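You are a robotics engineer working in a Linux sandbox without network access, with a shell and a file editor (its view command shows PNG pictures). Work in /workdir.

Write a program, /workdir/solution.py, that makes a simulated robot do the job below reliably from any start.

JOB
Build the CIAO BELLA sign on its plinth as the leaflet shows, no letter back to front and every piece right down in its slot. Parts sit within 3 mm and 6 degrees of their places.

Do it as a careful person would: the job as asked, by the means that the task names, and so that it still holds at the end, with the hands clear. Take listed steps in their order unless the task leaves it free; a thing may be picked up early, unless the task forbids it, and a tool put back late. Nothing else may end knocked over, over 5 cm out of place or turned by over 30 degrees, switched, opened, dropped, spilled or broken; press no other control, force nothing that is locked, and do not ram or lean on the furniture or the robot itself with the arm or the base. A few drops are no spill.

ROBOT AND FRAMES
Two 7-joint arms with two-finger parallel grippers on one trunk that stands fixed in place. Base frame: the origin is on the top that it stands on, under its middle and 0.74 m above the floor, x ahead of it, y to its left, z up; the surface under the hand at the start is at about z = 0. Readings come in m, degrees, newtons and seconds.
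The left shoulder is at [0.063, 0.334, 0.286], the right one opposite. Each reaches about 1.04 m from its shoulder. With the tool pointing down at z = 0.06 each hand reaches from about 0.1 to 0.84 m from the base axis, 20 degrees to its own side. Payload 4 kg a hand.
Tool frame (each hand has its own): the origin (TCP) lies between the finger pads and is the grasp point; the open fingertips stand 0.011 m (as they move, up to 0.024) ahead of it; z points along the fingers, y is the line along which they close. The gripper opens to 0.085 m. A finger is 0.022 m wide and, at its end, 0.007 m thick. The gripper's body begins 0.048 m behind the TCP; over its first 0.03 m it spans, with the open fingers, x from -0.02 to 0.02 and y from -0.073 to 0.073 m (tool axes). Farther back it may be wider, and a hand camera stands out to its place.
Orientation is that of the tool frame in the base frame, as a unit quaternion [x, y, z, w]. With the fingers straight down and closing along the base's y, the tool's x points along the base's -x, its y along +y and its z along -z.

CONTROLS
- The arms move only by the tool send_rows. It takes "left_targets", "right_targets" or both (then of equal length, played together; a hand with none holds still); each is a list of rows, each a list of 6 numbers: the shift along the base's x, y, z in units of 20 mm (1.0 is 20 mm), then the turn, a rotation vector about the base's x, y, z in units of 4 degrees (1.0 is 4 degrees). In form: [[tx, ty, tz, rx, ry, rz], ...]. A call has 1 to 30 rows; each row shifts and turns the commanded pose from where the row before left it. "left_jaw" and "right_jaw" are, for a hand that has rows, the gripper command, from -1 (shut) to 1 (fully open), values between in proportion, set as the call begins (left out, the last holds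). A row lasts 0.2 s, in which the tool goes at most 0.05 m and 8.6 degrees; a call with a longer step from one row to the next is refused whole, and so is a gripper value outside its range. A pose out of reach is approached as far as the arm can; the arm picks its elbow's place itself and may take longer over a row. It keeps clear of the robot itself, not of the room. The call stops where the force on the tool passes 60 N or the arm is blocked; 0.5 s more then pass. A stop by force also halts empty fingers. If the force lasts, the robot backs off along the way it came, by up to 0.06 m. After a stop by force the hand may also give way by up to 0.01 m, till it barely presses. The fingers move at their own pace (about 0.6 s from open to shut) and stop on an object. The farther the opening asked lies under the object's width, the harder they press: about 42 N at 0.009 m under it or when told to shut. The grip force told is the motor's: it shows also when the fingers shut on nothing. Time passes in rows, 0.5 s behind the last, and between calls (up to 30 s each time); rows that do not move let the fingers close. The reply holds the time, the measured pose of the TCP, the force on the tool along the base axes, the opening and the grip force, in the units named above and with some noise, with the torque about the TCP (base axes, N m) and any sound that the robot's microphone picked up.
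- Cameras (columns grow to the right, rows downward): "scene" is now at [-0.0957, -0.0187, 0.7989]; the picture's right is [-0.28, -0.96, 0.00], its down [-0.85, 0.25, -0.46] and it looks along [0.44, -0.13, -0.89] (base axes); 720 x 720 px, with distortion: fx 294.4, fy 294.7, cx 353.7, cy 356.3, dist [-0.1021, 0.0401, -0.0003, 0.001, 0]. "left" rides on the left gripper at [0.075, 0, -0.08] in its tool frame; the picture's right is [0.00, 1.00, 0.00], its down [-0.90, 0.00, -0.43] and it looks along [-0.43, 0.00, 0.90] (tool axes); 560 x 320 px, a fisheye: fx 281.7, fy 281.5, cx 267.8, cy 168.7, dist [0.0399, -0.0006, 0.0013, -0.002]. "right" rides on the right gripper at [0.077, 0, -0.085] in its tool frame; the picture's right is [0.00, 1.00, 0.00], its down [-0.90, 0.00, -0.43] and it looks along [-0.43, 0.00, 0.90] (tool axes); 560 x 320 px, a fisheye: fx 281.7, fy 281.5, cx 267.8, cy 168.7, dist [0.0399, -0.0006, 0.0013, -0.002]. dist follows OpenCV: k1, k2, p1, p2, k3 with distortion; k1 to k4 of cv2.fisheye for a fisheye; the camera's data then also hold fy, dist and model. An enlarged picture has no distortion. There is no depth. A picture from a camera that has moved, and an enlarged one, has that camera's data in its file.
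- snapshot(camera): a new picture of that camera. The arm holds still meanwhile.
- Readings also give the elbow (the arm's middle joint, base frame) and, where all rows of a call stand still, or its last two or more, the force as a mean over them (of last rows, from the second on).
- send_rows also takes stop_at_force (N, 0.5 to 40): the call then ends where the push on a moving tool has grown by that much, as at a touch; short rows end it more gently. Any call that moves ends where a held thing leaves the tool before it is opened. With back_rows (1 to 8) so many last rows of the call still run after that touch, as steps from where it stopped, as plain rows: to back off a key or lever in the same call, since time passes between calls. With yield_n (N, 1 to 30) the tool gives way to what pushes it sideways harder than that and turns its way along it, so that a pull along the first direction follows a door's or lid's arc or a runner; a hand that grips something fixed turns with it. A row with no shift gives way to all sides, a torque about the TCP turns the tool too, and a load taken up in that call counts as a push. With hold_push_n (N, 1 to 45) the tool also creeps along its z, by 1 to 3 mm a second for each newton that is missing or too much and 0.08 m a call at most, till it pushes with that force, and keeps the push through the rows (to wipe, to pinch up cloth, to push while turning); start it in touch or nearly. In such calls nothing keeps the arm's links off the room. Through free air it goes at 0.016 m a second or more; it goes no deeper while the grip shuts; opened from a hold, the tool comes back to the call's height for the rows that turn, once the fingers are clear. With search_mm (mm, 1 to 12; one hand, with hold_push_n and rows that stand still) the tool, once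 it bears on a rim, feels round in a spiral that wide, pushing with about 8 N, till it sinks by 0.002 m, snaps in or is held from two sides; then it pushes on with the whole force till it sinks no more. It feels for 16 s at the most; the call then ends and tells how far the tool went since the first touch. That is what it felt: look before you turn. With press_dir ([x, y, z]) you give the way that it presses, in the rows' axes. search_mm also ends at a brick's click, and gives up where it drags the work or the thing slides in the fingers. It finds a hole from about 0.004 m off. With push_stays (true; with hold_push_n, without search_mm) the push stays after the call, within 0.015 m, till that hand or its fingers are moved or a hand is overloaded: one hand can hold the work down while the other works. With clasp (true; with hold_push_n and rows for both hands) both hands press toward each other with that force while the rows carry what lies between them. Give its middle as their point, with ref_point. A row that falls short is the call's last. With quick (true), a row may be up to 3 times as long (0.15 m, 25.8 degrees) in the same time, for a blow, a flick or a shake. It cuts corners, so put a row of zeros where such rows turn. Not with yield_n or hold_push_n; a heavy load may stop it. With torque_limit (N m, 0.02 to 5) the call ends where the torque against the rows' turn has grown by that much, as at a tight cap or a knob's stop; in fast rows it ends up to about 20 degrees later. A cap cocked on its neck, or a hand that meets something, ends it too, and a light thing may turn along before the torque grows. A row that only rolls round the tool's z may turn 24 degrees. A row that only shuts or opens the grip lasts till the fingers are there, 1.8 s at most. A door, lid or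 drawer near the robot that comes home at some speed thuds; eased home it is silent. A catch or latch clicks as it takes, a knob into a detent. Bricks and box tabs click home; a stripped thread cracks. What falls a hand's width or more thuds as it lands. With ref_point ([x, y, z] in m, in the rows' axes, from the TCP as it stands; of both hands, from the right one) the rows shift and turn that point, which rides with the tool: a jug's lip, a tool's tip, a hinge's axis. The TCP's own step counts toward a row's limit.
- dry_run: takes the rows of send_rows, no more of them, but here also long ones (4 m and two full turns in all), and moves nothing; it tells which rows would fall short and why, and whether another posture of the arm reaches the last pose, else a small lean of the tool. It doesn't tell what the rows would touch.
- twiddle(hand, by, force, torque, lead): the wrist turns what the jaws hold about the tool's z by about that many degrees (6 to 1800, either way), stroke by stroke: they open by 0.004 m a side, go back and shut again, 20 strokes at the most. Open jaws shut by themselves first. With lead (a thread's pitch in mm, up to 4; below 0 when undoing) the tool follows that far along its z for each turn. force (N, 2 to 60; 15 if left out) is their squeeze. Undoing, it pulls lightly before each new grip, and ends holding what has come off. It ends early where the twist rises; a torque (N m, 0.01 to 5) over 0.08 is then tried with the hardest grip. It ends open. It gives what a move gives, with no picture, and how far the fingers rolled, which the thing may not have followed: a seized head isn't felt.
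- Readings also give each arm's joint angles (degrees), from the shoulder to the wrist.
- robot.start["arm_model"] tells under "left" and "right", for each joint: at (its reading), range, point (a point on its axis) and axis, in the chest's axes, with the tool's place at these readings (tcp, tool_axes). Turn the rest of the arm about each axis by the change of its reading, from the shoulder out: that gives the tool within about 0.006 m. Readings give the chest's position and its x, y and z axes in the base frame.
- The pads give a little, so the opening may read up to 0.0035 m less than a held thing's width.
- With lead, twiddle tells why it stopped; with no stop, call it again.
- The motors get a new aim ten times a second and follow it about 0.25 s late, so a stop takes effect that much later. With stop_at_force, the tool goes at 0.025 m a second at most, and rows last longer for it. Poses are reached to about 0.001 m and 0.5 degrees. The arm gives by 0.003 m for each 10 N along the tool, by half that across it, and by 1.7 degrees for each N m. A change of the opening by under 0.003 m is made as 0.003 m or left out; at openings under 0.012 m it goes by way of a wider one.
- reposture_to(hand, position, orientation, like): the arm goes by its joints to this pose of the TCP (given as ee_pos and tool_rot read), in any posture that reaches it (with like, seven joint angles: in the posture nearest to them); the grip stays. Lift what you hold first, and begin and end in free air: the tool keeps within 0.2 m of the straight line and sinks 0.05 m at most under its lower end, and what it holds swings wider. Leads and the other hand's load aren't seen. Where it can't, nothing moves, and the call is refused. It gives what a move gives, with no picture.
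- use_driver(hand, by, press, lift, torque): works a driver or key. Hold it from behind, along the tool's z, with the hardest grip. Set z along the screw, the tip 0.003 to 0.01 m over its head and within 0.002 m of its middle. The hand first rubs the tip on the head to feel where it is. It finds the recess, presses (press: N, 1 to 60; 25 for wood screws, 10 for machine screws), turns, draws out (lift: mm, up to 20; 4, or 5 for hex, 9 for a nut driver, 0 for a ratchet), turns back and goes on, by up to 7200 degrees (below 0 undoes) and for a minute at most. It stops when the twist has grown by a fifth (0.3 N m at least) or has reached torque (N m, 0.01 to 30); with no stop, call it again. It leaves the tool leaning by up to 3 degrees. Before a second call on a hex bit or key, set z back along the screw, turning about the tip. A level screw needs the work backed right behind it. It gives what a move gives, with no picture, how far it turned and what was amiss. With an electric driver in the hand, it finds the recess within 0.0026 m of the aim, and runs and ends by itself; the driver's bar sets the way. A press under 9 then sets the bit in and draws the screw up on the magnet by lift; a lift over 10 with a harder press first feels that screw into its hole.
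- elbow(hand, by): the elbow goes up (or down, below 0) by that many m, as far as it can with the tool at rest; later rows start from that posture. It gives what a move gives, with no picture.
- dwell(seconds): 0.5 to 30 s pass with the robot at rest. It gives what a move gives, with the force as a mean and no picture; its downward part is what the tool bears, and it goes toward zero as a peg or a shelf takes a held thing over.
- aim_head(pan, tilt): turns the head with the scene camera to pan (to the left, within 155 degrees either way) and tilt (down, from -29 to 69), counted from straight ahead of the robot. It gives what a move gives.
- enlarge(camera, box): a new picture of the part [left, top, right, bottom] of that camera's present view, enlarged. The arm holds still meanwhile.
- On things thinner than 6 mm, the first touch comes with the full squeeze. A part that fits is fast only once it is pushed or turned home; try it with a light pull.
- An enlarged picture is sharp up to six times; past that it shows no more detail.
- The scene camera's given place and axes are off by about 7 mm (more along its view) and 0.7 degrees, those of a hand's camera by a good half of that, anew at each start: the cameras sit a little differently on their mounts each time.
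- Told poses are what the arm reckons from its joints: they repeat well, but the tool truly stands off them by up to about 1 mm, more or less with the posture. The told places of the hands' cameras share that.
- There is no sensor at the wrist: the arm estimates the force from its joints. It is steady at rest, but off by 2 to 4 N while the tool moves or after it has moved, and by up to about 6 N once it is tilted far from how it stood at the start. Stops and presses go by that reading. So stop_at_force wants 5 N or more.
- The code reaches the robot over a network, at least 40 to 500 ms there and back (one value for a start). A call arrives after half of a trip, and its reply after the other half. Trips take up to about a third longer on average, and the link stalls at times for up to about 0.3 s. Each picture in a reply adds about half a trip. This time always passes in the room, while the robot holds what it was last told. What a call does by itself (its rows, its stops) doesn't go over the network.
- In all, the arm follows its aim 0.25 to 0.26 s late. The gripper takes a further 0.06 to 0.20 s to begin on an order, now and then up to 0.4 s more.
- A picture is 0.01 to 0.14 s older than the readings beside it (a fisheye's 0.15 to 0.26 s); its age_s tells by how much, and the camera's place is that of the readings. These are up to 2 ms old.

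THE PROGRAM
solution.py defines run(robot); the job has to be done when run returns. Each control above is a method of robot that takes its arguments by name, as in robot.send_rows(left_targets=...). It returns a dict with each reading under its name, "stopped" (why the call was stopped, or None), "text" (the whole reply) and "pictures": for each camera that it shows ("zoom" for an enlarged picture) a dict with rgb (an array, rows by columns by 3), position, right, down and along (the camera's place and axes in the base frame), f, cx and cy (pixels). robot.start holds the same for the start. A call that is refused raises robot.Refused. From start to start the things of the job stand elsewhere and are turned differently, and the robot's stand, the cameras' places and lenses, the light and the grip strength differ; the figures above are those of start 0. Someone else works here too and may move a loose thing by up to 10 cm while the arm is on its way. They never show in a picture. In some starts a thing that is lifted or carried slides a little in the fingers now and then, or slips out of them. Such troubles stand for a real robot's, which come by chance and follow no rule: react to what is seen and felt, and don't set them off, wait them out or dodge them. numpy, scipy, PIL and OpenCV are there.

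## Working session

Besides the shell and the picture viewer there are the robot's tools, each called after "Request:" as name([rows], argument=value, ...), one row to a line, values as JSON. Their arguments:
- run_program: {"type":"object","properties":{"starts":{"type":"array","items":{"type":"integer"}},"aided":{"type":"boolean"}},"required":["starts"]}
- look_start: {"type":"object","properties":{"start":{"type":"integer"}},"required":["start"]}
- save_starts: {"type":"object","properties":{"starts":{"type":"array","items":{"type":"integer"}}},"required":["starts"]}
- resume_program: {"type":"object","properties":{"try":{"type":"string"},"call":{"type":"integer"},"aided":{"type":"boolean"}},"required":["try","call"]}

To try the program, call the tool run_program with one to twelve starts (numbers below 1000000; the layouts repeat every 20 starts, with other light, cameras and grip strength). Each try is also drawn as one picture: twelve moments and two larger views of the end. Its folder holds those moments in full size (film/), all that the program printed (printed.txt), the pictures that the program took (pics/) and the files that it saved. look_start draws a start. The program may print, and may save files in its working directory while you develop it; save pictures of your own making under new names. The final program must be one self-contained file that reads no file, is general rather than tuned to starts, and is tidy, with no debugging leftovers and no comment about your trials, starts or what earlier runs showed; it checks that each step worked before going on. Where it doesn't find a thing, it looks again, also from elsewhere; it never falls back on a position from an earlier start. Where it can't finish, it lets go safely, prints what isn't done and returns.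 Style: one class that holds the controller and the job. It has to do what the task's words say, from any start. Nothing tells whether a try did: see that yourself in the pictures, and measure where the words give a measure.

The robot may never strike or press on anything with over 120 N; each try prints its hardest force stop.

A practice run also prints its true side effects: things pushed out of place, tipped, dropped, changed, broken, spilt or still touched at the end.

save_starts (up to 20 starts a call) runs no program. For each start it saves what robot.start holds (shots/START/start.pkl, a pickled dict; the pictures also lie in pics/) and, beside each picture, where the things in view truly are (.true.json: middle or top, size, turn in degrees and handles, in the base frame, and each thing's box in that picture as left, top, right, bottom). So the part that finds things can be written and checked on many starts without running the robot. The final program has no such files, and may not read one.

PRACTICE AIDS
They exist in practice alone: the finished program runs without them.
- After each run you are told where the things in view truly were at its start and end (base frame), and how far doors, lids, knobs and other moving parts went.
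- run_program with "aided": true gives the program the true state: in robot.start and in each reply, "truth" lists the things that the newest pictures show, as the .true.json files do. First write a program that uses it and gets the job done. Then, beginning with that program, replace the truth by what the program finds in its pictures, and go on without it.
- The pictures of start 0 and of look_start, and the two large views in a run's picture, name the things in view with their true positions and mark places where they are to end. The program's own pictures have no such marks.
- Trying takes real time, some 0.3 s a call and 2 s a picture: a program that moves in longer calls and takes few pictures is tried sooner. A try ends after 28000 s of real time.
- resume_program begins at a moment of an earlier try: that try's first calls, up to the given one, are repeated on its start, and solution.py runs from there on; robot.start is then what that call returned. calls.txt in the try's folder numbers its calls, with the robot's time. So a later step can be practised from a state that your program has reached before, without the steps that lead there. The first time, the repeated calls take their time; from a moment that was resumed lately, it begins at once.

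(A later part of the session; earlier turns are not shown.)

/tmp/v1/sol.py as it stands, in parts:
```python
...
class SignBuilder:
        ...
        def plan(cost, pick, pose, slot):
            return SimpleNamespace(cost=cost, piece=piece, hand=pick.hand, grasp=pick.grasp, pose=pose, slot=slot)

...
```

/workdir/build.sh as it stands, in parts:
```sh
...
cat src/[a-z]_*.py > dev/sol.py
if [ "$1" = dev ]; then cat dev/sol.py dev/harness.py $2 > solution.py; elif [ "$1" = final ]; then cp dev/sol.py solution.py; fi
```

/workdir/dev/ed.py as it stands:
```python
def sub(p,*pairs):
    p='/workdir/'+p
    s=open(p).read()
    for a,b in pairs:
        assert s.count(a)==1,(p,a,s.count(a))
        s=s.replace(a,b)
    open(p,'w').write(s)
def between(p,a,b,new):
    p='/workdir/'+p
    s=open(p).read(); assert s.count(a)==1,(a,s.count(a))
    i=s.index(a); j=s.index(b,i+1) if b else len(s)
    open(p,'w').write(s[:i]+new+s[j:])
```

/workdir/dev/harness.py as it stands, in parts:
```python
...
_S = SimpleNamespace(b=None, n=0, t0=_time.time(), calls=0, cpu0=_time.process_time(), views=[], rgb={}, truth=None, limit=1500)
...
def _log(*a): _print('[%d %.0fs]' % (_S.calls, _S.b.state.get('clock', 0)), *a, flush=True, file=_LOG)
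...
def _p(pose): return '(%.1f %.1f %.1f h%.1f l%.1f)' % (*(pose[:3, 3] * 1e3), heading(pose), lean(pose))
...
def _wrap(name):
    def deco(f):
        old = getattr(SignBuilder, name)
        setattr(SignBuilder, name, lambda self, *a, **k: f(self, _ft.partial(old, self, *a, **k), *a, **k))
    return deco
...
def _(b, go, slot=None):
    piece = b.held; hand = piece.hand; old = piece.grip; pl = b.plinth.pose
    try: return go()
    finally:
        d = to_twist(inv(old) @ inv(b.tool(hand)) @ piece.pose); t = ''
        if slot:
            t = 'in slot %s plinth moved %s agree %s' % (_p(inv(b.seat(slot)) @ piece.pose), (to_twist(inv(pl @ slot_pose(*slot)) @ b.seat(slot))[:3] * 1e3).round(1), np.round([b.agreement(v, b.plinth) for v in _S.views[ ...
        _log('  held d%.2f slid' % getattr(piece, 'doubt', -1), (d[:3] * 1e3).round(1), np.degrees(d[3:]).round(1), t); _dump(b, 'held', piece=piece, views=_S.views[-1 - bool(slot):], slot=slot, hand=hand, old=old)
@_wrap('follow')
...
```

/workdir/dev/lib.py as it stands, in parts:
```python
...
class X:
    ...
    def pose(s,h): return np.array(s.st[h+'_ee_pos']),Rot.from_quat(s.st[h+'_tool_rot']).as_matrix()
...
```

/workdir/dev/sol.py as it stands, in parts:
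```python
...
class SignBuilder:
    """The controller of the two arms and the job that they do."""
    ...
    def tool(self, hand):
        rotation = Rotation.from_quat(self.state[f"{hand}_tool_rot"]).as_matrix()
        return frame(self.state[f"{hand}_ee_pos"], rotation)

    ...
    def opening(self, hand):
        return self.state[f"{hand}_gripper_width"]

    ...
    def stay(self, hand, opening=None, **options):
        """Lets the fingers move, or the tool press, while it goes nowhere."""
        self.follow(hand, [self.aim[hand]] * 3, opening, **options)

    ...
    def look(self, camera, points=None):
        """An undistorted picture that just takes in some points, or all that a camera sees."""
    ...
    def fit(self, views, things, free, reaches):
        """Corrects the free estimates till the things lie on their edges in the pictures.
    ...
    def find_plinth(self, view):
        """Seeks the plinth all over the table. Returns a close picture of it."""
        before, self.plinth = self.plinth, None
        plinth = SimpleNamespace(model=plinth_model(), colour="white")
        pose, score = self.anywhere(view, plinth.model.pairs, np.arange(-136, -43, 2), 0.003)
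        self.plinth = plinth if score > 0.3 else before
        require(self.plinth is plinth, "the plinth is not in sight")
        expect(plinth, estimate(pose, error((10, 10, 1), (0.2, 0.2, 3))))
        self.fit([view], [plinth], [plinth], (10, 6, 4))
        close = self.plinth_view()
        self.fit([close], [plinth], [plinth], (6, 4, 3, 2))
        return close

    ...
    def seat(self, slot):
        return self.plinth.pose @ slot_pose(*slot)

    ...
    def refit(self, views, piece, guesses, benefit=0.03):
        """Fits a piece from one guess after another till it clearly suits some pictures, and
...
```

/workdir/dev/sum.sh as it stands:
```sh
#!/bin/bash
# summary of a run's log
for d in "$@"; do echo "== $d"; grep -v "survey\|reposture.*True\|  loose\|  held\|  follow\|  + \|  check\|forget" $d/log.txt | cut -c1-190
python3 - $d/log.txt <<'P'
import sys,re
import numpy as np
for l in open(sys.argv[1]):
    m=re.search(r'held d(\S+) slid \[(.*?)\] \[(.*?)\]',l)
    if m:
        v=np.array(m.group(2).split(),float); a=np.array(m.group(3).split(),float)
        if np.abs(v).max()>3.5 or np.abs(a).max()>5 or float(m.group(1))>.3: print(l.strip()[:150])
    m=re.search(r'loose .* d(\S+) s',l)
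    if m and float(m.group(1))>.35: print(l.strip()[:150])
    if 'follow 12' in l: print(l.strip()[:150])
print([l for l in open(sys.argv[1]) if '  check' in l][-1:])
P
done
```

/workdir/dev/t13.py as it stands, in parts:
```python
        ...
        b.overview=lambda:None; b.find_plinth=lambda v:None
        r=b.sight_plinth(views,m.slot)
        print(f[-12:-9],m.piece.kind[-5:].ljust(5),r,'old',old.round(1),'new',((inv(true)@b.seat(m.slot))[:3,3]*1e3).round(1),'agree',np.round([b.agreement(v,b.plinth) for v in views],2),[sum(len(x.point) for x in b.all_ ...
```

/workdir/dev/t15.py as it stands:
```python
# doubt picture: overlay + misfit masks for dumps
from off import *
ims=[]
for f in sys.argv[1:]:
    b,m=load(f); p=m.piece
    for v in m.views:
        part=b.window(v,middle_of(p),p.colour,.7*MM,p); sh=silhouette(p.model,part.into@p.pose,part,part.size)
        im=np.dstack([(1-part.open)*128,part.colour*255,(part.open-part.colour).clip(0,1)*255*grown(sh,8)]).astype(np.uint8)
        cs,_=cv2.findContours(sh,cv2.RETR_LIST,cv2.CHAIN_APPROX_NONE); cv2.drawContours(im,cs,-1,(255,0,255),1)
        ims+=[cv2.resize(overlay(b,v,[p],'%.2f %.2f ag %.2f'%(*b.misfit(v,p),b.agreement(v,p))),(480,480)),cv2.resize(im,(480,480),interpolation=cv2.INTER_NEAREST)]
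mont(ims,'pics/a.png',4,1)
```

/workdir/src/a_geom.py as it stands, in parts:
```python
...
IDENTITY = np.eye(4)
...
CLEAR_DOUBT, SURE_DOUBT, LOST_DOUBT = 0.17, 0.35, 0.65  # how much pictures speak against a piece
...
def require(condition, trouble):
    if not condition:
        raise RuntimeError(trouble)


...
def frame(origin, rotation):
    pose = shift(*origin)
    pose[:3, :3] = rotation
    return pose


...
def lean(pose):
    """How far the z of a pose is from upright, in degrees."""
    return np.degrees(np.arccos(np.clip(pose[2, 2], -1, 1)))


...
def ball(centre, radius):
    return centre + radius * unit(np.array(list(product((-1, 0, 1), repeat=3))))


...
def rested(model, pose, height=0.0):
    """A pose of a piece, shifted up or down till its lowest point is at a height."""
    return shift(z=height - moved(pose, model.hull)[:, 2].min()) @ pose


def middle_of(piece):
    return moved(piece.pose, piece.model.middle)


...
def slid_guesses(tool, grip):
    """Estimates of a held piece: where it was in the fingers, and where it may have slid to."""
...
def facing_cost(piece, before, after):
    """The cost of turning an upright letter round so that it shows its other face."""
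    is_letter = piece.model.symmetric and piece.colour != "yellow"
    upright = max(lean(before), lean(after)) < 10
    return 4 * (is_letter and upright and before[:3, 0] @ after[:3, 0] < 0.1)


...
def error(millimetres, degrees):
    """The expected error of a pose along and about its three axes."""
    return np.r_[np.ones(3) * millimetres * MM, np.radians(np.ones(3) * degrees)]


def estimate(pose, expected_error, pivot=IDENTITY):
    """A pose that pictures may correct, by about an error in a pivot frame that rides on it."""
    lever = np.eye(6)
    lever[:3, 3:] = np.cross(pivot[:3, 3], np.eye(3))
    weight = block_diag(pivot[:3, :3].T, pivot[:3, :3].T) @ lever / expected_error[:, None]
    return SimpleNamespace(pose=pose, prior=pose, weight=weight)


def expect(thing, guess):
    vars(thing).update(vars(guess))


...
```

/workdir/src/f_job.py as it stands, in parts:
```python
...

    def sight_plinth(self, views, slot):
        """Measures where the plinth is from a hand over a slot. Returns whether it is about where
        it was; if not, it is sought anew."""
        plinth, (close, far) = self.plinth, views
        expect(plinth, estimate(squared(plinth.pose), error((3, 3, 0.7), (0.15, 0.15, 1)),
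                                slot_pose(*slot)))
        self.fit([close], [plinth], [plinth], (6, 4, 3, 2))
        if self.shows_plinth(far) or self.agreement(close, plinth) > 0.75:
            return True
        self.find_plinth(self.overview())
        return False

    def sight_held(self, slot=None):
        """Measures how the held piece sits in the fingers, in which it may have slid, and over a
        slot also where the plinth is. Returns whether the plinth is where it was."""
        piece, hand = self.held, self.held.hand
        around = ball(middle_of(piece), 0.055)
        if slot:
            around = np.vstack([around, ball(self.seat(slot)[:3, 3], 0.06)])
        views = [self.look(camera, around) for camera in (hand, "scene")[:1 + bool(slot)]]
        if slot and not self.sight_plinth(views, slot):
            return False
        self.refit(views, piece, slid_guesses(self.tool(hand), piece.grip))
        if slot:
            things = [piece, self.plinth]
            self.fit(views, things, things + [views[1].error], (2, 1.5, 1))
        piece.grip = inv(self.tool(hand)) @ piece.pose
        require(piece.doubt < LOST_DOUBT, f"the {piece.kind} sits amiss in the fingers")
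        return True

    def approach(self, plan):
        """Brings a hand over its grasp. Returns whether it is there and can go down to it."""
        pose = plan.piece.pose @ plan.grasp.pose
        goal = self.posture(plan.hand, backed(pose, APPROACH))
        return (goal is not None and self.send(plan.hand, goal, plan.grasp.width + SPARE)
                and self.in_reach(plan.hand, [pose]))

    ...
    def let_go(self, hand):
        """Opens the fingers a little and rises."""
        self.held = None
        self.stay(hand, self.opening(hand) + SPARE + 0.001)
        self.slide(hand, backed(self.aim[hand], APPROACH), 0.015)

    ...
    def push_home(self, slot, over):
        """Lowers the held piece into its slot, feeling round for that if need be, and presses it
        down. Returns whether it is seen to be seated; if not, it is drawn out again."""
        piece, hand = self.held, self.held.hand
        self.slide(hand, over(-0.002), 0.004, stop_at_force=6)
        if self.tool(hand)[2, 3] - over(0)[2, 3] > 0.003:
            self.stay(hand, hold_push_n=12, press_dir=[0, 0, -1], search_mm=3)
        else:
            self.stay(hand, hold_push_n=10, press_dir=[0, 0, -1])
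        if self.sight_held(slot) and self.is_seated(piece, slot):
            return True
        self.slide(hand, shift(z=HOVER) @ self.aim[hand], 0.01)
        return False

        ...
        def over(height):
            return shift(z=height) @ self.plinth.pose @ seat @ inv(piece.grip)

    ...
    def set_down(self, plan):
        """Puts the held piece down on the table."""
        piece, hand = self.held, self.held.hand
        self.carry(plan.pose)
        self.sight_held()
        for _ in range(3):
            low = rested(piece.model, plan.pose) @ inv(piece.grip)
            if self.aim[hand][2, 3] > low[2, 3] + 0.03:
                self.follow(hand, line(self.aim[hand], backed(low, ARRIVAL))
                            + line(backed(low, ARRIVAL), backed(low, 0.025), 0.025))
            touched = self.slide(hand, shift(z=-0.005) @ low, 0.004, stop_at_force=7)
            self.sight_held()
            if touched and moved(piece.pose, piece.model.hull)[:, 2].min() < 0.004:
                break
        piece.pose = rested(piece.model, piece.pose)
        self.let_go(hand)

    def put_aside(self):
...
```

```bash
cd /workdir; dev/sum.sh runs/014_start2 runs/014_start9 | grep -v "APPROACH True"
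```

```text
== runs/014_start2
[12 23s] table namespace(far=np.float64(0.7399999999999997), left=np.float64(0.6000000000000016), right=np.float64(-0.6999999999999995)) plinth (301.0 -68.1 -13.0 h-90.0 l0.2)
[41 112s] calibrated (307.3 -60.7 -0.0 h-89.9 l0.0) left [-2.8  0.1  4.2  0.2 -0.7  3.2] right [ 5.   0.8 -4.6 -2.3  0.6 -0.3] scene [ -1.5  -1.5 -12.8  10.6  -7.   -4. ]
[41 112s]     s 1.00 l 1.00 l 1.00 l 1.00 r 1.00 r 1.00 r 1.00 s 1.00
[54 112s] plans 3 cpu 5 pink B (347.8 -438.3 19.7 h-75.3 l0.2) d0.04 s1.00
[262 587s] plans 3 cpu 6 blue A (331.2 384.1 18.6 h69.8 l0.1) d0.07 s0.97
[321 736s] plans 3 cpu 7 yellow lemon (184.8 -193.2 16.5 h100.3 l0.1) d0.07 s0.93
[356 859s] REFUSED reposture_to it found no way there; nothing moved
[356 859s] reposture right False [ -96.  -65. -130.   45.  -56.   86.  -75.] -> [ 71.  59.   0.  46. -12.  74. -93.]
[367 877s] REFUSED reposture_to it found no way there; nothing moved
[367 877s] reposture right False [-108.  -14. -131.  112.    0.   64.   67.] -> [ 35.  10.   0. 113.  11.  65.  50.]
[384 922s] The sign is built.
[384 922s] real 1742 s, cpu 358 s
[158 368s]   held d0.06 slid [-3.5  0.2 -5.7] [-0.1  4.7 -0. ] in slot (-2.2 -0.9 90.5 h-0.2 l4.6) plinth moved [-0.8  0.2 -0. ] agree [0.99 0.95]
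[253 570s]   follow 12 [0, 0, -1] 3  off [ -3.3  -0.4 -14.6] F [2.2, 1.0, 8.4] w 0.016 34.1 18.3s
[306 691s]   held d0.07 slid [-0.2  0.6 -6.2] [0.  1.  0.2] in slot (-0.6 -0.6 89.2 h179.9 l1.1) plinth moved [0.8 0.6 0.2] agree [0.86 0.89]
[312 721s]   follow 12 [0, 0, -1] 3  off [-2.1  1.9 -0.4] F [0.2, -9.0, 10.7] w 0.016 33.3 17.4s
[377 900s]   held d0.41 slid [1.7 0.8 0.3] [ 0.3 -1.  -0.3] in slot (1.4 0.2 0.1 h-0.2 l1.5) plinth moved [-0.   0.4  0.1] agree [0.9  0.85]
['[384 922s]   check A0.11 L0.15 L0.12 B0.09 E0.07 C0.12 O0.08 A0.11 I0.16 l0.16 l0.10\n']
== runs/014_start9
[12 23s] table namespace(far=np.float64(0.7599999999999997), left=np.float64(0.6000000000000016), right=np.float64(-0.6899999999999995)) plinth (307.0 -60.3 -7.8 h-90.6 l0.1)
[29 76s] REFUSED reposture_to it found no way there; nothing moved
[29 76s] reposture right False [-80. -51. -58. 126. -50.  88. -89.] -> [  36.   -4.    0.  128.   -4.   47. -159.]
[34 90s] REFUSED reposture_to it found no way there; nothing moved
[34 90s] reposture right False [ -82.  -17. -136.  108.   -5.   54.  127.] -> [ 66.  13.   0. 109.  11.  55. 107.]
[38 96s] REFUSED reposture_to it found no way there; nothing moved
[38 96s] reposture right False [ -81.  -26. -122.  101.  -14.   66.   86.] -> [ 62.  18.   0. 102.   9.  65.  58.]
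[43 110s] calibrated (307.5 -59.9 -0.1 h-90.0 l0.1) left [3.9 3.5 3.5 2.4 1.7 2.1] right [-0.5  2.3  0.2 -6.9  2.1  0.3] scene [  4.2  -0.5  -8.    3.   -4.8 -10.4]
[43 110s]     s 1.00 l 1.00 l 1.00 l 1.00 r 1.00 r 1.00 r 1.00 s 1.00
[147 330s] plans 3 cpu 4 pink L (382.1 284.3 19.4 h88.9 l0.3) d0.06 s1.00
[267 575s] plans 3 cpu 4 blue A (310.0 355.7 18.8 h88.2 l0.2) d0.06 s0.99
[296 638s] plans 3 cpu 5 blue O (306.2 286.5 21.5 h88.2 l0.1) d0.07 s0.99
[326 708s] plans 3 cpu 10 yellow lemon (517.0 -519.4 15.5 h33.2 l0.1) d0.08 s0.91
[385 868s] The sign is built.
[385 868s] real 1645 s, cpu 350 s
[132 303s]   held d0.04 slid [-1.2  0.3 -5.9] [-0.2  3.8 -0.2] in slot (-1.2 0.6 89.9 h-0.3 l3.5) plinth moved [0.2 0.  0.3] agree [1.   0.95]
['[385 868s]   check A0.12 L0.08 L0.14 B0.06 E0.07 C0.12 A0.10 O0.07 I0.08 l0.16 l0.10\n']
```

```bash
cd /workdir/dev; python - <<'E'
from ed import *
sub('src/a_geom.py',("    upright = max(lean(before), lean(after)) < 10\n    return 4 *","    upright = max(lean(before), lean(after)) < 30\n    return 8 *"))
between('src/f_job.py','    def sight_held(self','    def approach(','''    def sight_held(self, slot=None):
        """Measures how the held piece sits in the fingers, in which it may have slid, and over a
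        slot also where the plinth is. Returns whether the plinth is where it was."""
        piece, hand = self.held, self.held.hand
        around = ball(middle_of(piece), 0.055)
        if slot:
            around = np.vstack([around, ball(self.seat(slot)[:3, 3], 0.06)])
        close, far = views = [self.look(camera, around) for camera in (hand, "scene")]
        expect(far.error, estimate(IDENTITY, error(2, 0.1)))
        if slot and not self.sight_plinth(close, far, slot):
            return False
        self.refit(views, piece, slid_guesses(self.tool(hand), piece.grip))
        things = [piece, self.plinth] if slot else [piece]
        self.fit(views, things, things + [far.error], (2, 1.5, 1))
        piece.grip = inv(self.tool(hand)) @ piece.pose
        require(piece.doubt < LOST_DOUBT, f"the {piece.kind} sits amiss in the fingers")
        return True

''')
sub('src/f_job.py',
("    def sight_plinth(self, views, slot):","    def sight_plinth(self, close, far, slot):"),
("        plinth, (close, far) = self.plinth, views\n","        plinth = self.plinth\n"),
('''        if self.tool(hand)[2, 3] - over(0)[2, 3] > 0.003:
            self.stay(hand, hold_push_n=12, press_dir=[0, 0, -1], search_mm=3)
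        else:
            self.stay(hand, hold_push_n=10, press_dir=[0, 0, -1])
''','''        self.stay(hand, hold_push_n=10, press_dir=[0, 0, -1])
        if self.tool(hand)[2, 3] - over(0)[2, 3] > 0.006:
            self.stay(hand, hold_push_n=12, press_dir=[0, 0, -1], search_mm=3)
'''),
('''        piece.pose = rested(piece.model, piece.pose)
        self.let_go(hand)
''','''        piece.pose = rested(piece.model, frame(piece.pose[:3, 3], plan.pose[:3, :3]))
        self.let_go(hand)
'''))
sub('dev/harness.py',("views=_S.views[-1 - bool(slot):], slot=slot","views=_S.views[-2:], slot=slot"))
sub('dev/t13.py',("b.sight_plinth(views,m.slot)","b.sight_plinth(*views,m.slot)"))
E
cat > x_drop.py <<'E'


# ---- experiment: open the fingers by force at a random moment of some carries
_S.limit = 2300
_R = _rnd.Random(int(_os.path.basename(_os.getcwd()).split('start')[-1]) * 7 + 1)
_D = SimpleNamespace(due=None, seen=set(), count=0)
@_wrap('move_piece')
def _(b, go, kind, slot):
    _D.due = None
    if slot not in _D.seen and _D.count < 5 and _R.random() < .5: _D.due = _R.choice([1, 1, 1, 1, 1, 2, 2, 0]); _D.count += 1
    _D.seen.add(slot)
    return go()
_follow = SignBuilder.follow
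def _dropping(b, hand, path, opening=None, **o):
    if b.held and _D.due is not None and not o:
        _D.due -= 1
        if _D.due < 0:
            _D.due = None; k = _R.randint(min(4, len(path)) if len(path) == 7 else 1, len(path))
            _follow(b, hand, path[:k]); _log('DROP', b.held.kind, _p(b.held.pose))
            b.robot.send_rows(**{hand + '_targets': [[0] * 6] * 3, hand + '_jaw': 2 * (b.opening(hand) + .005) / .085 - 1})
            return _follow(b, hand, (path[k:] + [path[-1]] * 3)[:3], 0)
    return _follow(b, hand, path, opening, **o)
SignBuilder.follow = _dropping
@_wrap('survey')
def _(b, go):
    r = go()
    if len(b.lost_at) and _S.truth and getattr(_D, 'last', None) is not b.lost_at:
        _D.last = b.lost_at
        b.robot.enlarge(camera='scene', box=[0, 0, 720, 720])
        _log('TRUTH', *['%s %s %s' % (t['name'], t['centre'], t.get('yaw')) for t in _S.truth if ('letter' in t['name'] and 'holder' not in t['name'] or 'lemon' in t['name']) and not any(norm(np.subtract(t['centre'][:2], middle_of(p)[:2])) < .012 for p in b.pieces)])
    return r
E
cd ..; ./build.sh dev dev/x_drop.py; awk 'length>100' src/*.py; python dev/t15.py runs/014_start14/dbg/$(ls runs/014_start14/dbg | grep -A1 look456 | tail -1) runs/014_start2/dbg/$(ls runs/014_start2/dbg | grep -A1 look377 | tail -1) runs/014_start4/dbg/$(ls runs/014_start4/dbg | grep -A1 look380 | tail -1)
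```

```text
(no output)
```

View /workdir/pics/a.png

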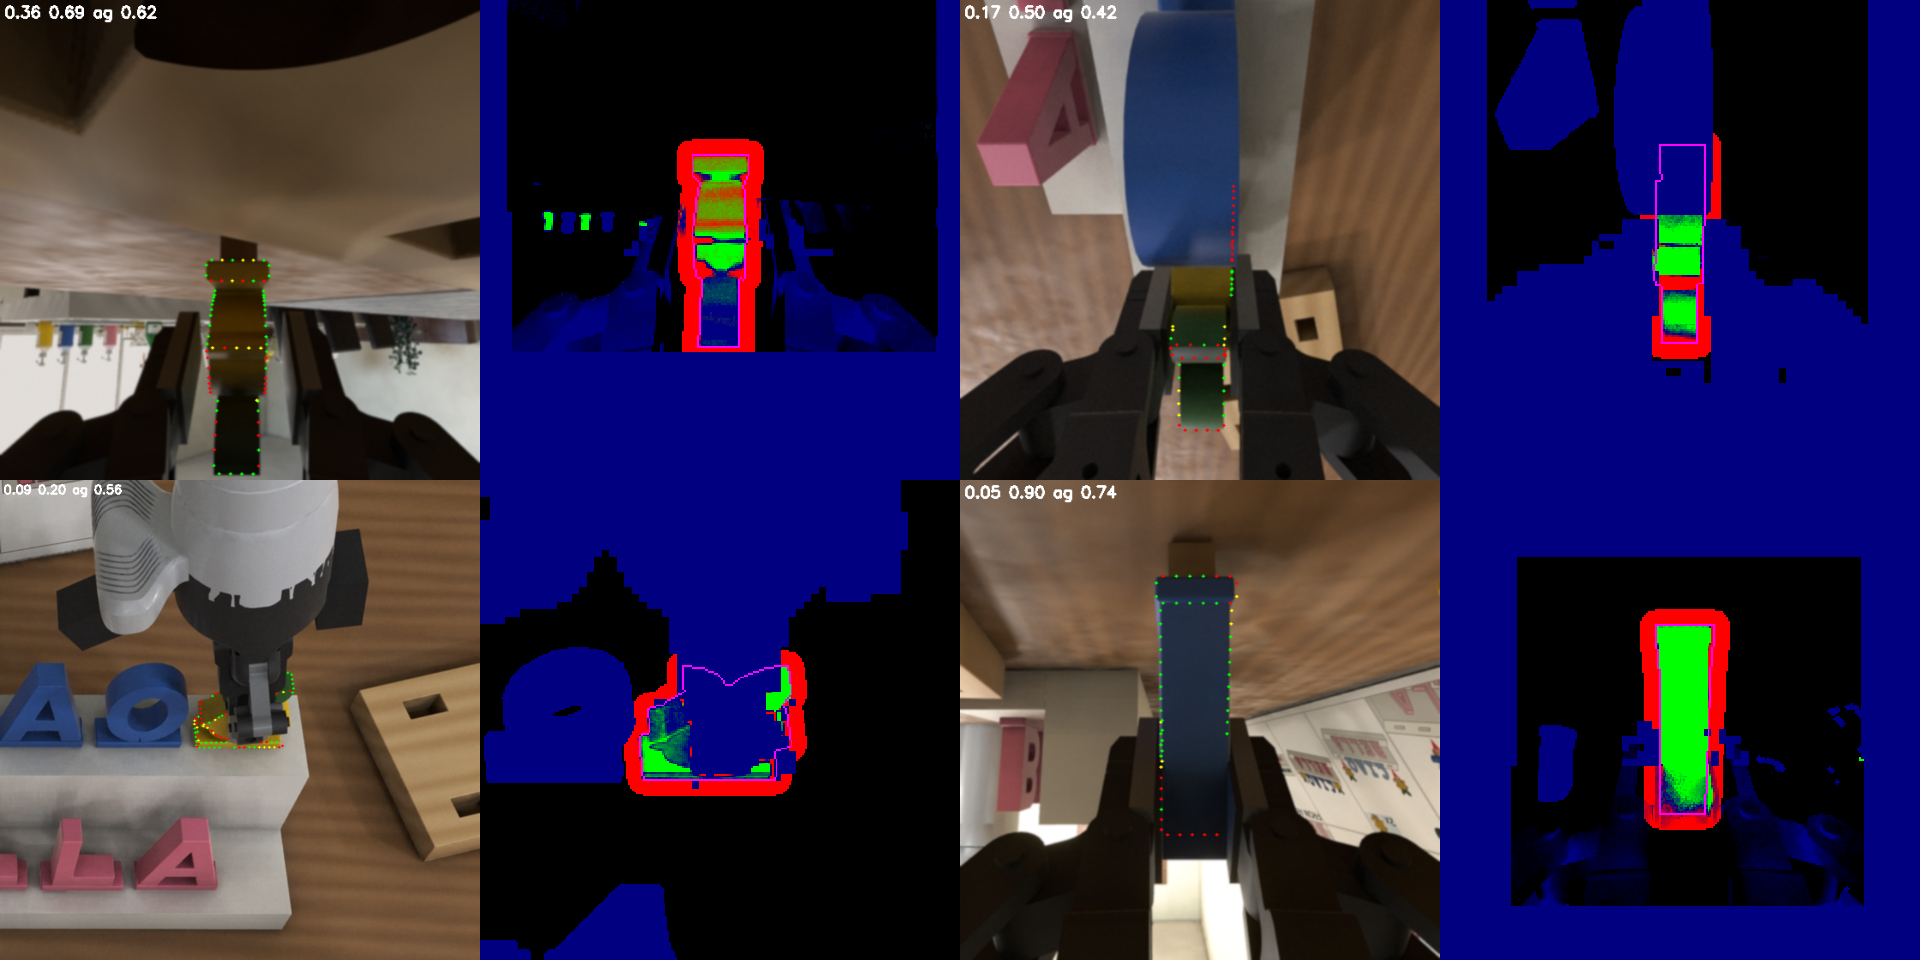

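Request:
run_program(starts=[5,7,8,10,11,13], aided=true)

```text
start 5: the program ran to its end; ended at 1818 s after 657 calls; force stops 0; side effects: none; picture: runs/015_start5/film.png
truly, at the start (base frame, m): pink b letter middle [0.3, -0.294, 0.046], turned -103.0 degrees; pink e letter middle [0.297, 0.306, 0.046], turned 73.0 degrees; pink l letter middle [0.389, -0.245, 0.046], turned -103.0 degrees; pink l letter middle [0.389, 0.349, 0.046], turned 73.0 degrees; pink a letter middle [0.357, -0.378, 0.046], turned -103.0 degrees; wooden lemon middle [0.114, -0.178, 0.036], turned -140.0 degrees; blue c letter middle [0.369, 0.284, 0.046], turned 73.0 degrees; blue i letter middle [0.316, -0.228, 0.046], turned -103.0 degrees; blue a letter middle [0.338, 0.436, 0.046], turned -107.0 degrees; blue o letter middle [0.318, 0.371, 0.046], turned -107.0 degrees; wooden lemon middle [0.204, 0.336, 0.036], turned 141.0 degrees; stepped sign plinth middle [0.308, 0.04, 0.046], turned -90.0 degrees; slotted letter holder middle [0.353, 0.36, 0.011], turned -107.0 degrees; leaflet middle [0.609, -0.045, 0.133], turned -98.0 degrees; slotted letter holder middle [0.337, -0.303, 0.011], turned -103.0 degrees
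truly, at the end (base frame, m): pink b letter middle [0.147, 0.03, 0.023], turned -178.0 degrees; pink e letter middle [0.275, 0.098, 0.05], turned -90.0 degrees; pink l letter middle [0.275, -0.018, 0.05], turned -90.0 degrees; pink l letter middle [0.275, 0.04, 0.05], turned -90.0 degrees; pink a letter middle [0.275, -0.076, 0.05], turned -90.0 degrees; wooden lemon middle [0.337, 0.185, 0.112], turned 91.0 degrees; blue c letter middle [0.337, 0.127, 0.116], turned -90.0 degrees; blue i letter middle [0.337, 0.069, 0.116], turned -90.0 degrees; blue a letter middle [0.337, 0.011, 0.116], turned -90.0 degrees; blue o letter middle [0.337, -0.047, 0.116], turned -90.0 degrees; wooden lemon middle [0.337, -0.105, 0.112], turned 90.0 degrees; square green bottle middle [0.264, -0.835, 0.05], turned -70.0 degrees; square yellow bottle middle [0.369, -0.835, 0.05], turned -82.0 degrees; square blue bottle middle [0.264, -0.925, 0.05], turned -102.0 degrees
Setback: the pink B slipped out of the fingers.
Setback: the pink B has moved.
Setback: the pink B has moved.
Setback: the pink B has moved.
Setback: the pink B is not where it was.
Setback: the pink A slipped out of the fingers.
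Setback: the pink A is not where it was.
Setback: the blue C slipped out of the fingers.
Not done: the pink B in slot 1 of the low step.
real 4120 s, cpu 1109 s

start 7: the program ran to its end; ended at 2138 s after 786 calls; force stops 0; side effects: none; picture: runs/015_start7/film.png
truly, at the start (base frame, m): pink b letter middle [0.225, -0.42, 0.046], turned -87.0 degrees; pink e letter middle [0.191, 0.248, 0.046], turned 89.0 degrees; pink l letter middle [0.297, -0.349, 0.046], turned -87.0 degrees; pink l letter middle [0.267, 0.315, 0.046], turned 89.0 degrees; pink a letter middle [0.304, -0.485, 0.046], turned -87.0 degrees; wooden lemon middle [0.41, -0.095, 0.036], turned -176.0 degrees; blue c letter middle [0.266, 0.247, 0.046], turned 89.0 degrees; blue i letter middle [0.222, -0.353, 0.046], turned -87.0 degrees; blue a letter middle [0.193, 0.384, 0.046], turned -91.0 degrees; blue o letter middle [0.192, 0.316, 0.046], turned -91.0 degrees; wooden lemon middle [0.393, 0.312, 0.036], turned 70.0 degrees; leaflet middle [0.58, -0.159, 0.133], turned -88.0 degrees; stepped sign plinth middle [0.258, -0.06, 0.046], turned -90.0 degrees; slotted letter holder middle [0.263, -0.419, 0.011], turned -87.0 degrees
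truly, at the end (base frame, m): pink b letter middle [0.225, -0.421, 0.046], turned -87.0 degrees; pink e letter middle [0.234, 0.079, 0.049], turned 103.0 degrees; pink l letter middle [0.225, -0.06, 0.05], turned -90.0 degrees; pink l letter middle [0.222, -0.117, 0.039], turned 90.0 degrees; pink a letter middle [0.38, -0.022, 0.04], turned -150.0 degrees; wooden lemon middle [0.287, 0.085, 0.112], turned 90.0 degrees; blue c letter middle [0.211, 0.141, 0.022], turned -165.0 degrees; blue i letter middle [0.287, -0.031, 0.116], turned -90.0 degrees; blue a letter middle [0.287, -0.089, 0.116], turned -90.0 degrees; blue o letter middle [0.287, -0.147, 0.116], turned -90.0 degrees; wooden lemon middle [0.287, -0.205, 0.112], turned -90.0 degrees; slotted letter holder middle [0.262, -0.419, 0.011], turned -87.0 degrees; square green bottle middle [0.214, -0.935, 0.05], turned -70.0 degrees
Setback: no hand can get at the pink B.
Setback: no hand can get at the pink B.
Setback: no hand can get at the pink B.
Setback: no hand can get at the pink B.
Setback: no hand can get at the pink B.
Setback: no hand can get at the pink B.
Setback: no hand can get at the pink B.
Setback: the pink E slipped out of the fingers.
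Setback: no hand can get at the pink E.
Setback: no hand can get at the pink E.
Setback: no hand can get at the pink E.
Setback: no hand can get at the pink E.
Setback: no hand can get at the pink E.
Setback: no hand can get at the pink E.
Setback: the pink L slipped out of the fingers.
Setback: no hand can get at the pink L.
Setback: no hand can get at the pink L.
Setback: no hand can get at the pink L.
Setback: no hand can get at the pink L.
Setback: no hand can get at the pink L.
Setback: no hand can get at the pink L.
Setback: no hand can get at the pink L.
Setback: the pink A slipped out of the fingers.
Setback: the pink A is not where it was.
Setback: the pink A is not where it was.
Setback: the pink A does not go into its slot.
Setback: the pink A does not go into its slot.
Setback: the pink A does not go into its slot.
Setback: the pink A does not go into its slot.
Setback: the blue C slipped out of the fingers.
Setback: no hand can get at the blue C.
Setback: no hand can get at the blue C.
Setback: no hand can get at the blue C.
Setback: no hand can get at the blue C.
Setback: no hand can get at the blue C.
Setback: no hand can get at the blue C.
Not done: the pink B in slot 1 of the low step, the pink E in slot 2 of the low step, the pink L in slot 4 of the low step, the pink A in slot 5 of the low step, the blue C in slot 2 of the high step.
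real 5027 s, cpu 1214 s

start 8: the program ran to its end; ended at 1528 s after 577 calls; force stops 0; side effects: none; picture: runs/015_start8/film.png
truly, at the start (base frame, m): pink b letter middle [0.158, -0.113, 0.046], turned -66.0 degrees; pink e letter middle [0.29, 0.496, 0.046], turned 79.0 degrees; pink l letter middle [0.199, -0.02, 0.046], turned -66.0 degrees; pink l letter middle [0.376, 0.549, 0.046], turned 79.0 degrees; pink a letter middle [0.255, -0.145, 0.046], turned -66.0 degrees; wooden lemon middle [0.359, 0.014, 0.036], turned -132.0 degrees; blue c letter middle [0.363, 0.482, 0.046], turned 79.0 degrees; blue i letter middle [0.131, -0.051, 0.046], turned -66.0 degrees; blue a letter middle [0.315, 0.629, 0.046], turned -101.0 degrees; blue o letter middle [0.302, 0.562, 0.046], turned -101.0 degrees; wooden lemon middle [0.345, 0.774, 0.036], turned 108.0 degrees; slotted letter holder middle [0.339, 0.555, 0.011], turned -101.0 degrees; stepped sign plinth middle [0.308, 0.24, 0.046], turned -90.0 degrees; slotted letter holder middle [0.193, -0.098, 0.011], turned -66.0 degrees; leaflet middle [0.602, 0.223, 0.133], turned -94.0 degrees
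truly, at the end (base frame, m): pink b letter middle [0.275, 0.356, 0.05], turned -90.0 degrees; pink e letter middle [0.275, 0.298, 0.05], turned -90.0 degrees; pink l letter middle [0.275, 0.24, 0.05], turned -90.0 degrees; pink l letter middle [0.275, 0.182, 0.05], turned -90.0 degrees; pink a letter middle [0.275, 0.124, 0.05], turned -90.0 degrees; wooden lemon middle [0.337, 0.095, 0.112], turned -90.0 degrees; blue c letter middle [0.337, 0.327, 0.116], turned -90.0 degrees; blue i letter middle [0.337, 0.269, 0.116], turned -90.0 degrees; blue a letter middle [0.337, 0.211, 0.116], turned -90.0 degrees; blue o letter middle [0.337, 0.153, 0.116], turned -91.0 degrees; wooden lemon middle [0.337, 0.385, 0.112], turned -90.0 degrees; square green bottle middle [0.264, -0.635, 0.05], turned -70.0 degrees; square blue bottle middle [0.264, -0.725, 0.05], turned -102.0 degrees; square yellow bottle middle [0.369, -0.635, 0.05], turned -82.0 degrees; square pink bottle middle [0.369, -0.725, 0.05], turned -87.0 degrees; slotted letter holder middle [0.339, 0.555, 0.011], turned -101.0 degrees
Setback: the pink B slipped out of the fingers.
Setback: the pink L slipped out of the fingers.
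Setback: the pink A slipped out of the fingers.
Setback: the blue C slipped out of the fingers.
Setback: the blue O slipped out of the fingers.
The sign is built.
real 3413 s, cpu 725 s

start 10: the program ran to its end; ended at 1712 s after 603 calls; force stops 0; side effects: none; picture: runs/015_start10/film.png
truly, at the start (base frame, m): pink b letter middle [0.373, -0.484, 0.046], turned -85.0 degrees; pink e letter middle [0.22, 0.215, 0.046], turned 61.0 degrees; pink l letter middle [0.442, -0.41, 0.046], turned -85.0 degrees; pink l letter middle [0.319, 0.238, 0.046], turned 61.0 degrees; pink a letter middle [0.453, -0.545, 0.046], turned -85.0 degrees; wooden lemon middle [0.237, -0.47, 0.036], turned -15.0 degrees; blue c letter middle [0.286, 0.179, 0.046], turned 61.0 degrees; blue i letter middle [0.367, -0.416, 0.046], turned -85.0 degrees; blue a letter middle [0.286, 0.334, 0.046], turned -119.0 degrees; blue o letter middle [0.253, 0.275, 0.046], turned -119.0 degrees; wooden lemon middle [0.412, 0.0, 0.036], turned 166.0 degrees; leaflet middle [0.583, -0.069, 0.133], turned -93.0 degrees; slotted letter holder middle [0.41, -0.481, 0.011], turned -85.0 degrees; stepped sign plinth middle [0.308, -0.11, 0.046], turned -90.0 degrees
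truly, at the end (base frame, m): pink b letter middle [0.275, 0.006, 0.05], turned -90.0 degrees; pink e letter middle [0.275, -0.052, 0.05], turned -90.0 degrees; pink l letter middle [0.275, -0.11, 0.05], turned -90.0 degrees; pink l letter middle [0.275, -0.168, 0.05], turned -90.0 degrees; pink a letter middle [0.275, -0.226, 0.05], turned -90.0 degrees; wooden lemon middle [0.337, -0.255, 0.112], turned 90.0 degrees; blue c letter middle [0.337, -0.023, 0.116], turned -90.0 degrees; blue i letter middle [0.337, -0.081, 0.116], turned -89.0 degrees; blue a letter middle [0.337, -0.139, 0.116], turned -90.0 degrees; blue o letter middle [0.337, -0.197, 0.116], turned -90.0 degrees; wooden lemon middle [0.337, 0.035, 0.112], turned -90.0 degrees; slotted letter holder middle [0.41, -0.481, 0.011], turned -85.0 degrees
Setback: the pink B slipped out of the fingers.
Setback: the blue C slipped out of the fingers.
Setback: the blue C is not where it was.
Setback: the blue C is not where it was.
Setback: the blue C slipped out of the fingers.
Setback: the blue C slipped out of the fingers.
Setback: the blue I slipped out of the fingers.
Setback: the blue O slipped out of the fingers.
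The sign is built.
real 3928 s, cpu 995 s

start 11: the program ran to its end; ended at 2303 s after 849 calls; force stops 0; side effects: sign o is still touched; picture: runs/015_start11/film.png
truly, at the start (base frame, m): pink b letter middle [0.301, -0.293, 0.046], turned -88.0 degrees; pink e letter middle [0.209, 0.309, 0.046], turned 113.0 degrees; pink l letter middle [0.374, -0.223, 0.046], turned -88.0 degrees; pink l letter middle [0.252, 0.401, 0.046], turned 113.0 degrees; pink a letter middle [0.377, -0.359, 0.046], turned -88.0 degrees; wooden lemon middle [0.443, -0.074, 0.036], turned -26.0 degrees; blue c letter middle [0.278, 0.338, 0.046], turned 113.0 degrees; blue i letter middle [0.299, -0.225, 0.046], turned -88.0 degrees; blue a letter middle [0.156, 0.434, 0.046], turned -67.0 degrees; blue o letter middle [0.183, 0.372, 0.046], turned -67.0 degrees; wooden lemon middle [0.171, 0.101, 0.036], turned -168.0 degrees; leaflet middle [0.617, -0.015, 0.133], turned -89.0 degrees; stepped sign plinth middle [0.308, 0.04, 0.046], turned -90.0 degrees; slotted letter holder middle [0.338, -0.292, 0.011], turned -88.0 degrees
truly, at the end (base frame, m): pink b letter middle [0.275, 0.156, 0.05], turned -90.0 degrees; pink e letter middle [0.14, 0.315, 0.009], turned 172.0 degrees; pink l letter middle [0.275, 0.04, 0.05], turned -90.0 degrees; pink l letter middle [0.182, -0.029, 0.023], turned 110.0 degrees; pink a letter middle [0.275, -0.076, 0.05], turned -90.0 degrees; wooden lemon middle [0.443, -0.074, 0.036], turned -26.0 degrees; blue c letter middle [0.337, 0.127, 0.116], turned -90.0 degrees; blue i letter middle [0.337, 0.069, 0.116], turned -90.0 degrees; blue a letter middle [0.337, 0.011, 0.116], turned -90.0 degrees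; blue o letter middle [0.501, 0.377, 0.136], turned 90.0 degrees; wooden lemon middle [0.171, 0.101, 0.036], turned -168.0 degrees; slotted letter holder middle [0.217, 0.386, 0.011], turned -67.0 degrees; square green bottle middle [0.264, -0.835, 0.05], turned -70.0 degrees; stepped sign plinth middle [0.308, 0.04, 0.046], turned -90.0 degrees; square yellow bottle middle [0.369, -0.835, 0.05], turned -82.0 degrees; leaflet middle [0.617, -0.015, 0.133], turned -89.0 degrees
Setback: the pink E slipped out of the fingers.
Setback: no hand can get at the pink E.
Setback: no hand can get at the pink E.
Setback: no hand can get at the pink E.
Setback: no hand can get at the pink E.
Setback: no hand can get at the pink E.
Setback: no hand can get at the pink E.
Setback: the pink L does not go into its slot.
Setback: the pink L is not where it was.
Setback: the pink L has moved.
Setback: there is no room for the fingers at the pink L.
Setback: the blue C slipped out of the fingers.
Setback: the blue C has moved.
Setback: the blue I slipped out of the fingers.
Setback: the blue O slipped out of the fingers.
Setback: the blue O is not where it was.
Setback: the blue O has moved.
Setback: the blue O has moved.
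Setback: there is no room for the fingers at the blue O.
Setback: the blue O is not where it was.
"]
              ~~~~~~~~~~~~~~~~~~^^^^^^^^^^^^^^^^^^^^^^^^^^^^
  File "solution.py", line 1913, in call
    if _S.b and _S.b.state['clock'] > _S.limit: raise _Abort('time limit of the harness')
                                                ^^^^^^^^^^^^^^^^^^^^^^^^^^^^^^^^^^^^^^^^^
<run_path>._Abort: time limit of the harness

real 4822 s, cpu 1277 s

start 13: the program ran to its end; ended at 1270 s after 488 calls; force stops 0; side effects: none; picture: runs/015_start13/film.png
truly, at the start (base frame, m): pink b letter middle [0.227, -0.258, 0.046], turned -83.0 degrees; pink e letter middle [0.243, 0.397, 0.046], turned 86.0 degrees; pink l letter middle [0.293, -0.181, 0.046], turned -83.0 degrees; pink l letter middle [0.323, 0.459, 0.046], turned 86.0 degrees; pink a letter middle [0.31, -0.316, 0.046], turned -83.0 degrees; wooden lemon middle [0.161, -0.008, 0.036], turned -117.0 degrees; blue c letter middle [0.318, 0.392, 0.046], turned 86.0 degrees; blue i letter middle [0.218, -0.191, 0.046], turned -83.0 degrees; blue a letter middle [0.253, 0.533, 0.046], turned -94.0 degrees; blue o letter middle [0.248, 0.465, 0.046], turned -94.0 degrees; wooden lemon middle [0.416, 0.521, 0.036], turned 169.0 degrees; leaflet middle [0.536, -0.039, 0.133], turned -81.0 degrees; stepped sign plinth middle [0.308, 0.09, 0.046], turned -90.0 degrees; slotted letter holder middle [0.286, 0.462, 0.011], turned -94.0 degrees; slotted letter holder middle [0.264, -0.253, 0.011], turned -83.0 degrees
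truly, at the end (base frame, m): pink b letter middle [0.275, 0.206, 0.05], turned -90.0 degrees; pink e letter middle [0.275, 0.148, 0.05], turned -90.0 degrees; pink l letter middle [0.275, 0.09, 0.05], turned -90.0 degrees; pink l letter middle [0.275, 0.032, 0.05], turned -90.0 degrees; pink a letter middle [0.275, -0.026, 0.05], turned -91.0 degrees; wooden lemon middle [0.337, -0.055, 0.112], turned 90.0 degrees; blue c letter middle [0.337, 0.177, 0.116], turned -90.0 degrees; blue i letter middle [0.337, 0.119, 0.116], turned -90.0 degrees; blue a letter middle [0.337, 0.061, 0.116], turned -90.0 degrees; blue o letter middle [0.337, 0.003, 0.116], turned -90.0 degrees; wooden lemon middle [0.337, 0.235, 0.112], turned -90.0 degrees; square green bottle middle [0.264, -0.785, 0.05], turned -70.0 degrees; slotted letter holder middle [0.286, 0.462, 0.011], turned -94.0 degrees; square yellow bottle middle [0.369, -0.785, 0.05], turned -82.0 degrees; square blue bottle middle [0.264, -0.875, 0.05], turned -102.0 degrees; square pink bottle middle [0.369, -0.875, 0.05], turned -87.0 degrees
Setback: the pink B slipped out of the fingers.
Setback: the pink A slipped out of the fingers.
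Setback: the blue O has moved.
Setback: the yellow lemon slipped out of the fingers.
The sign is built.
real 2844 s, cpu 560 s
```

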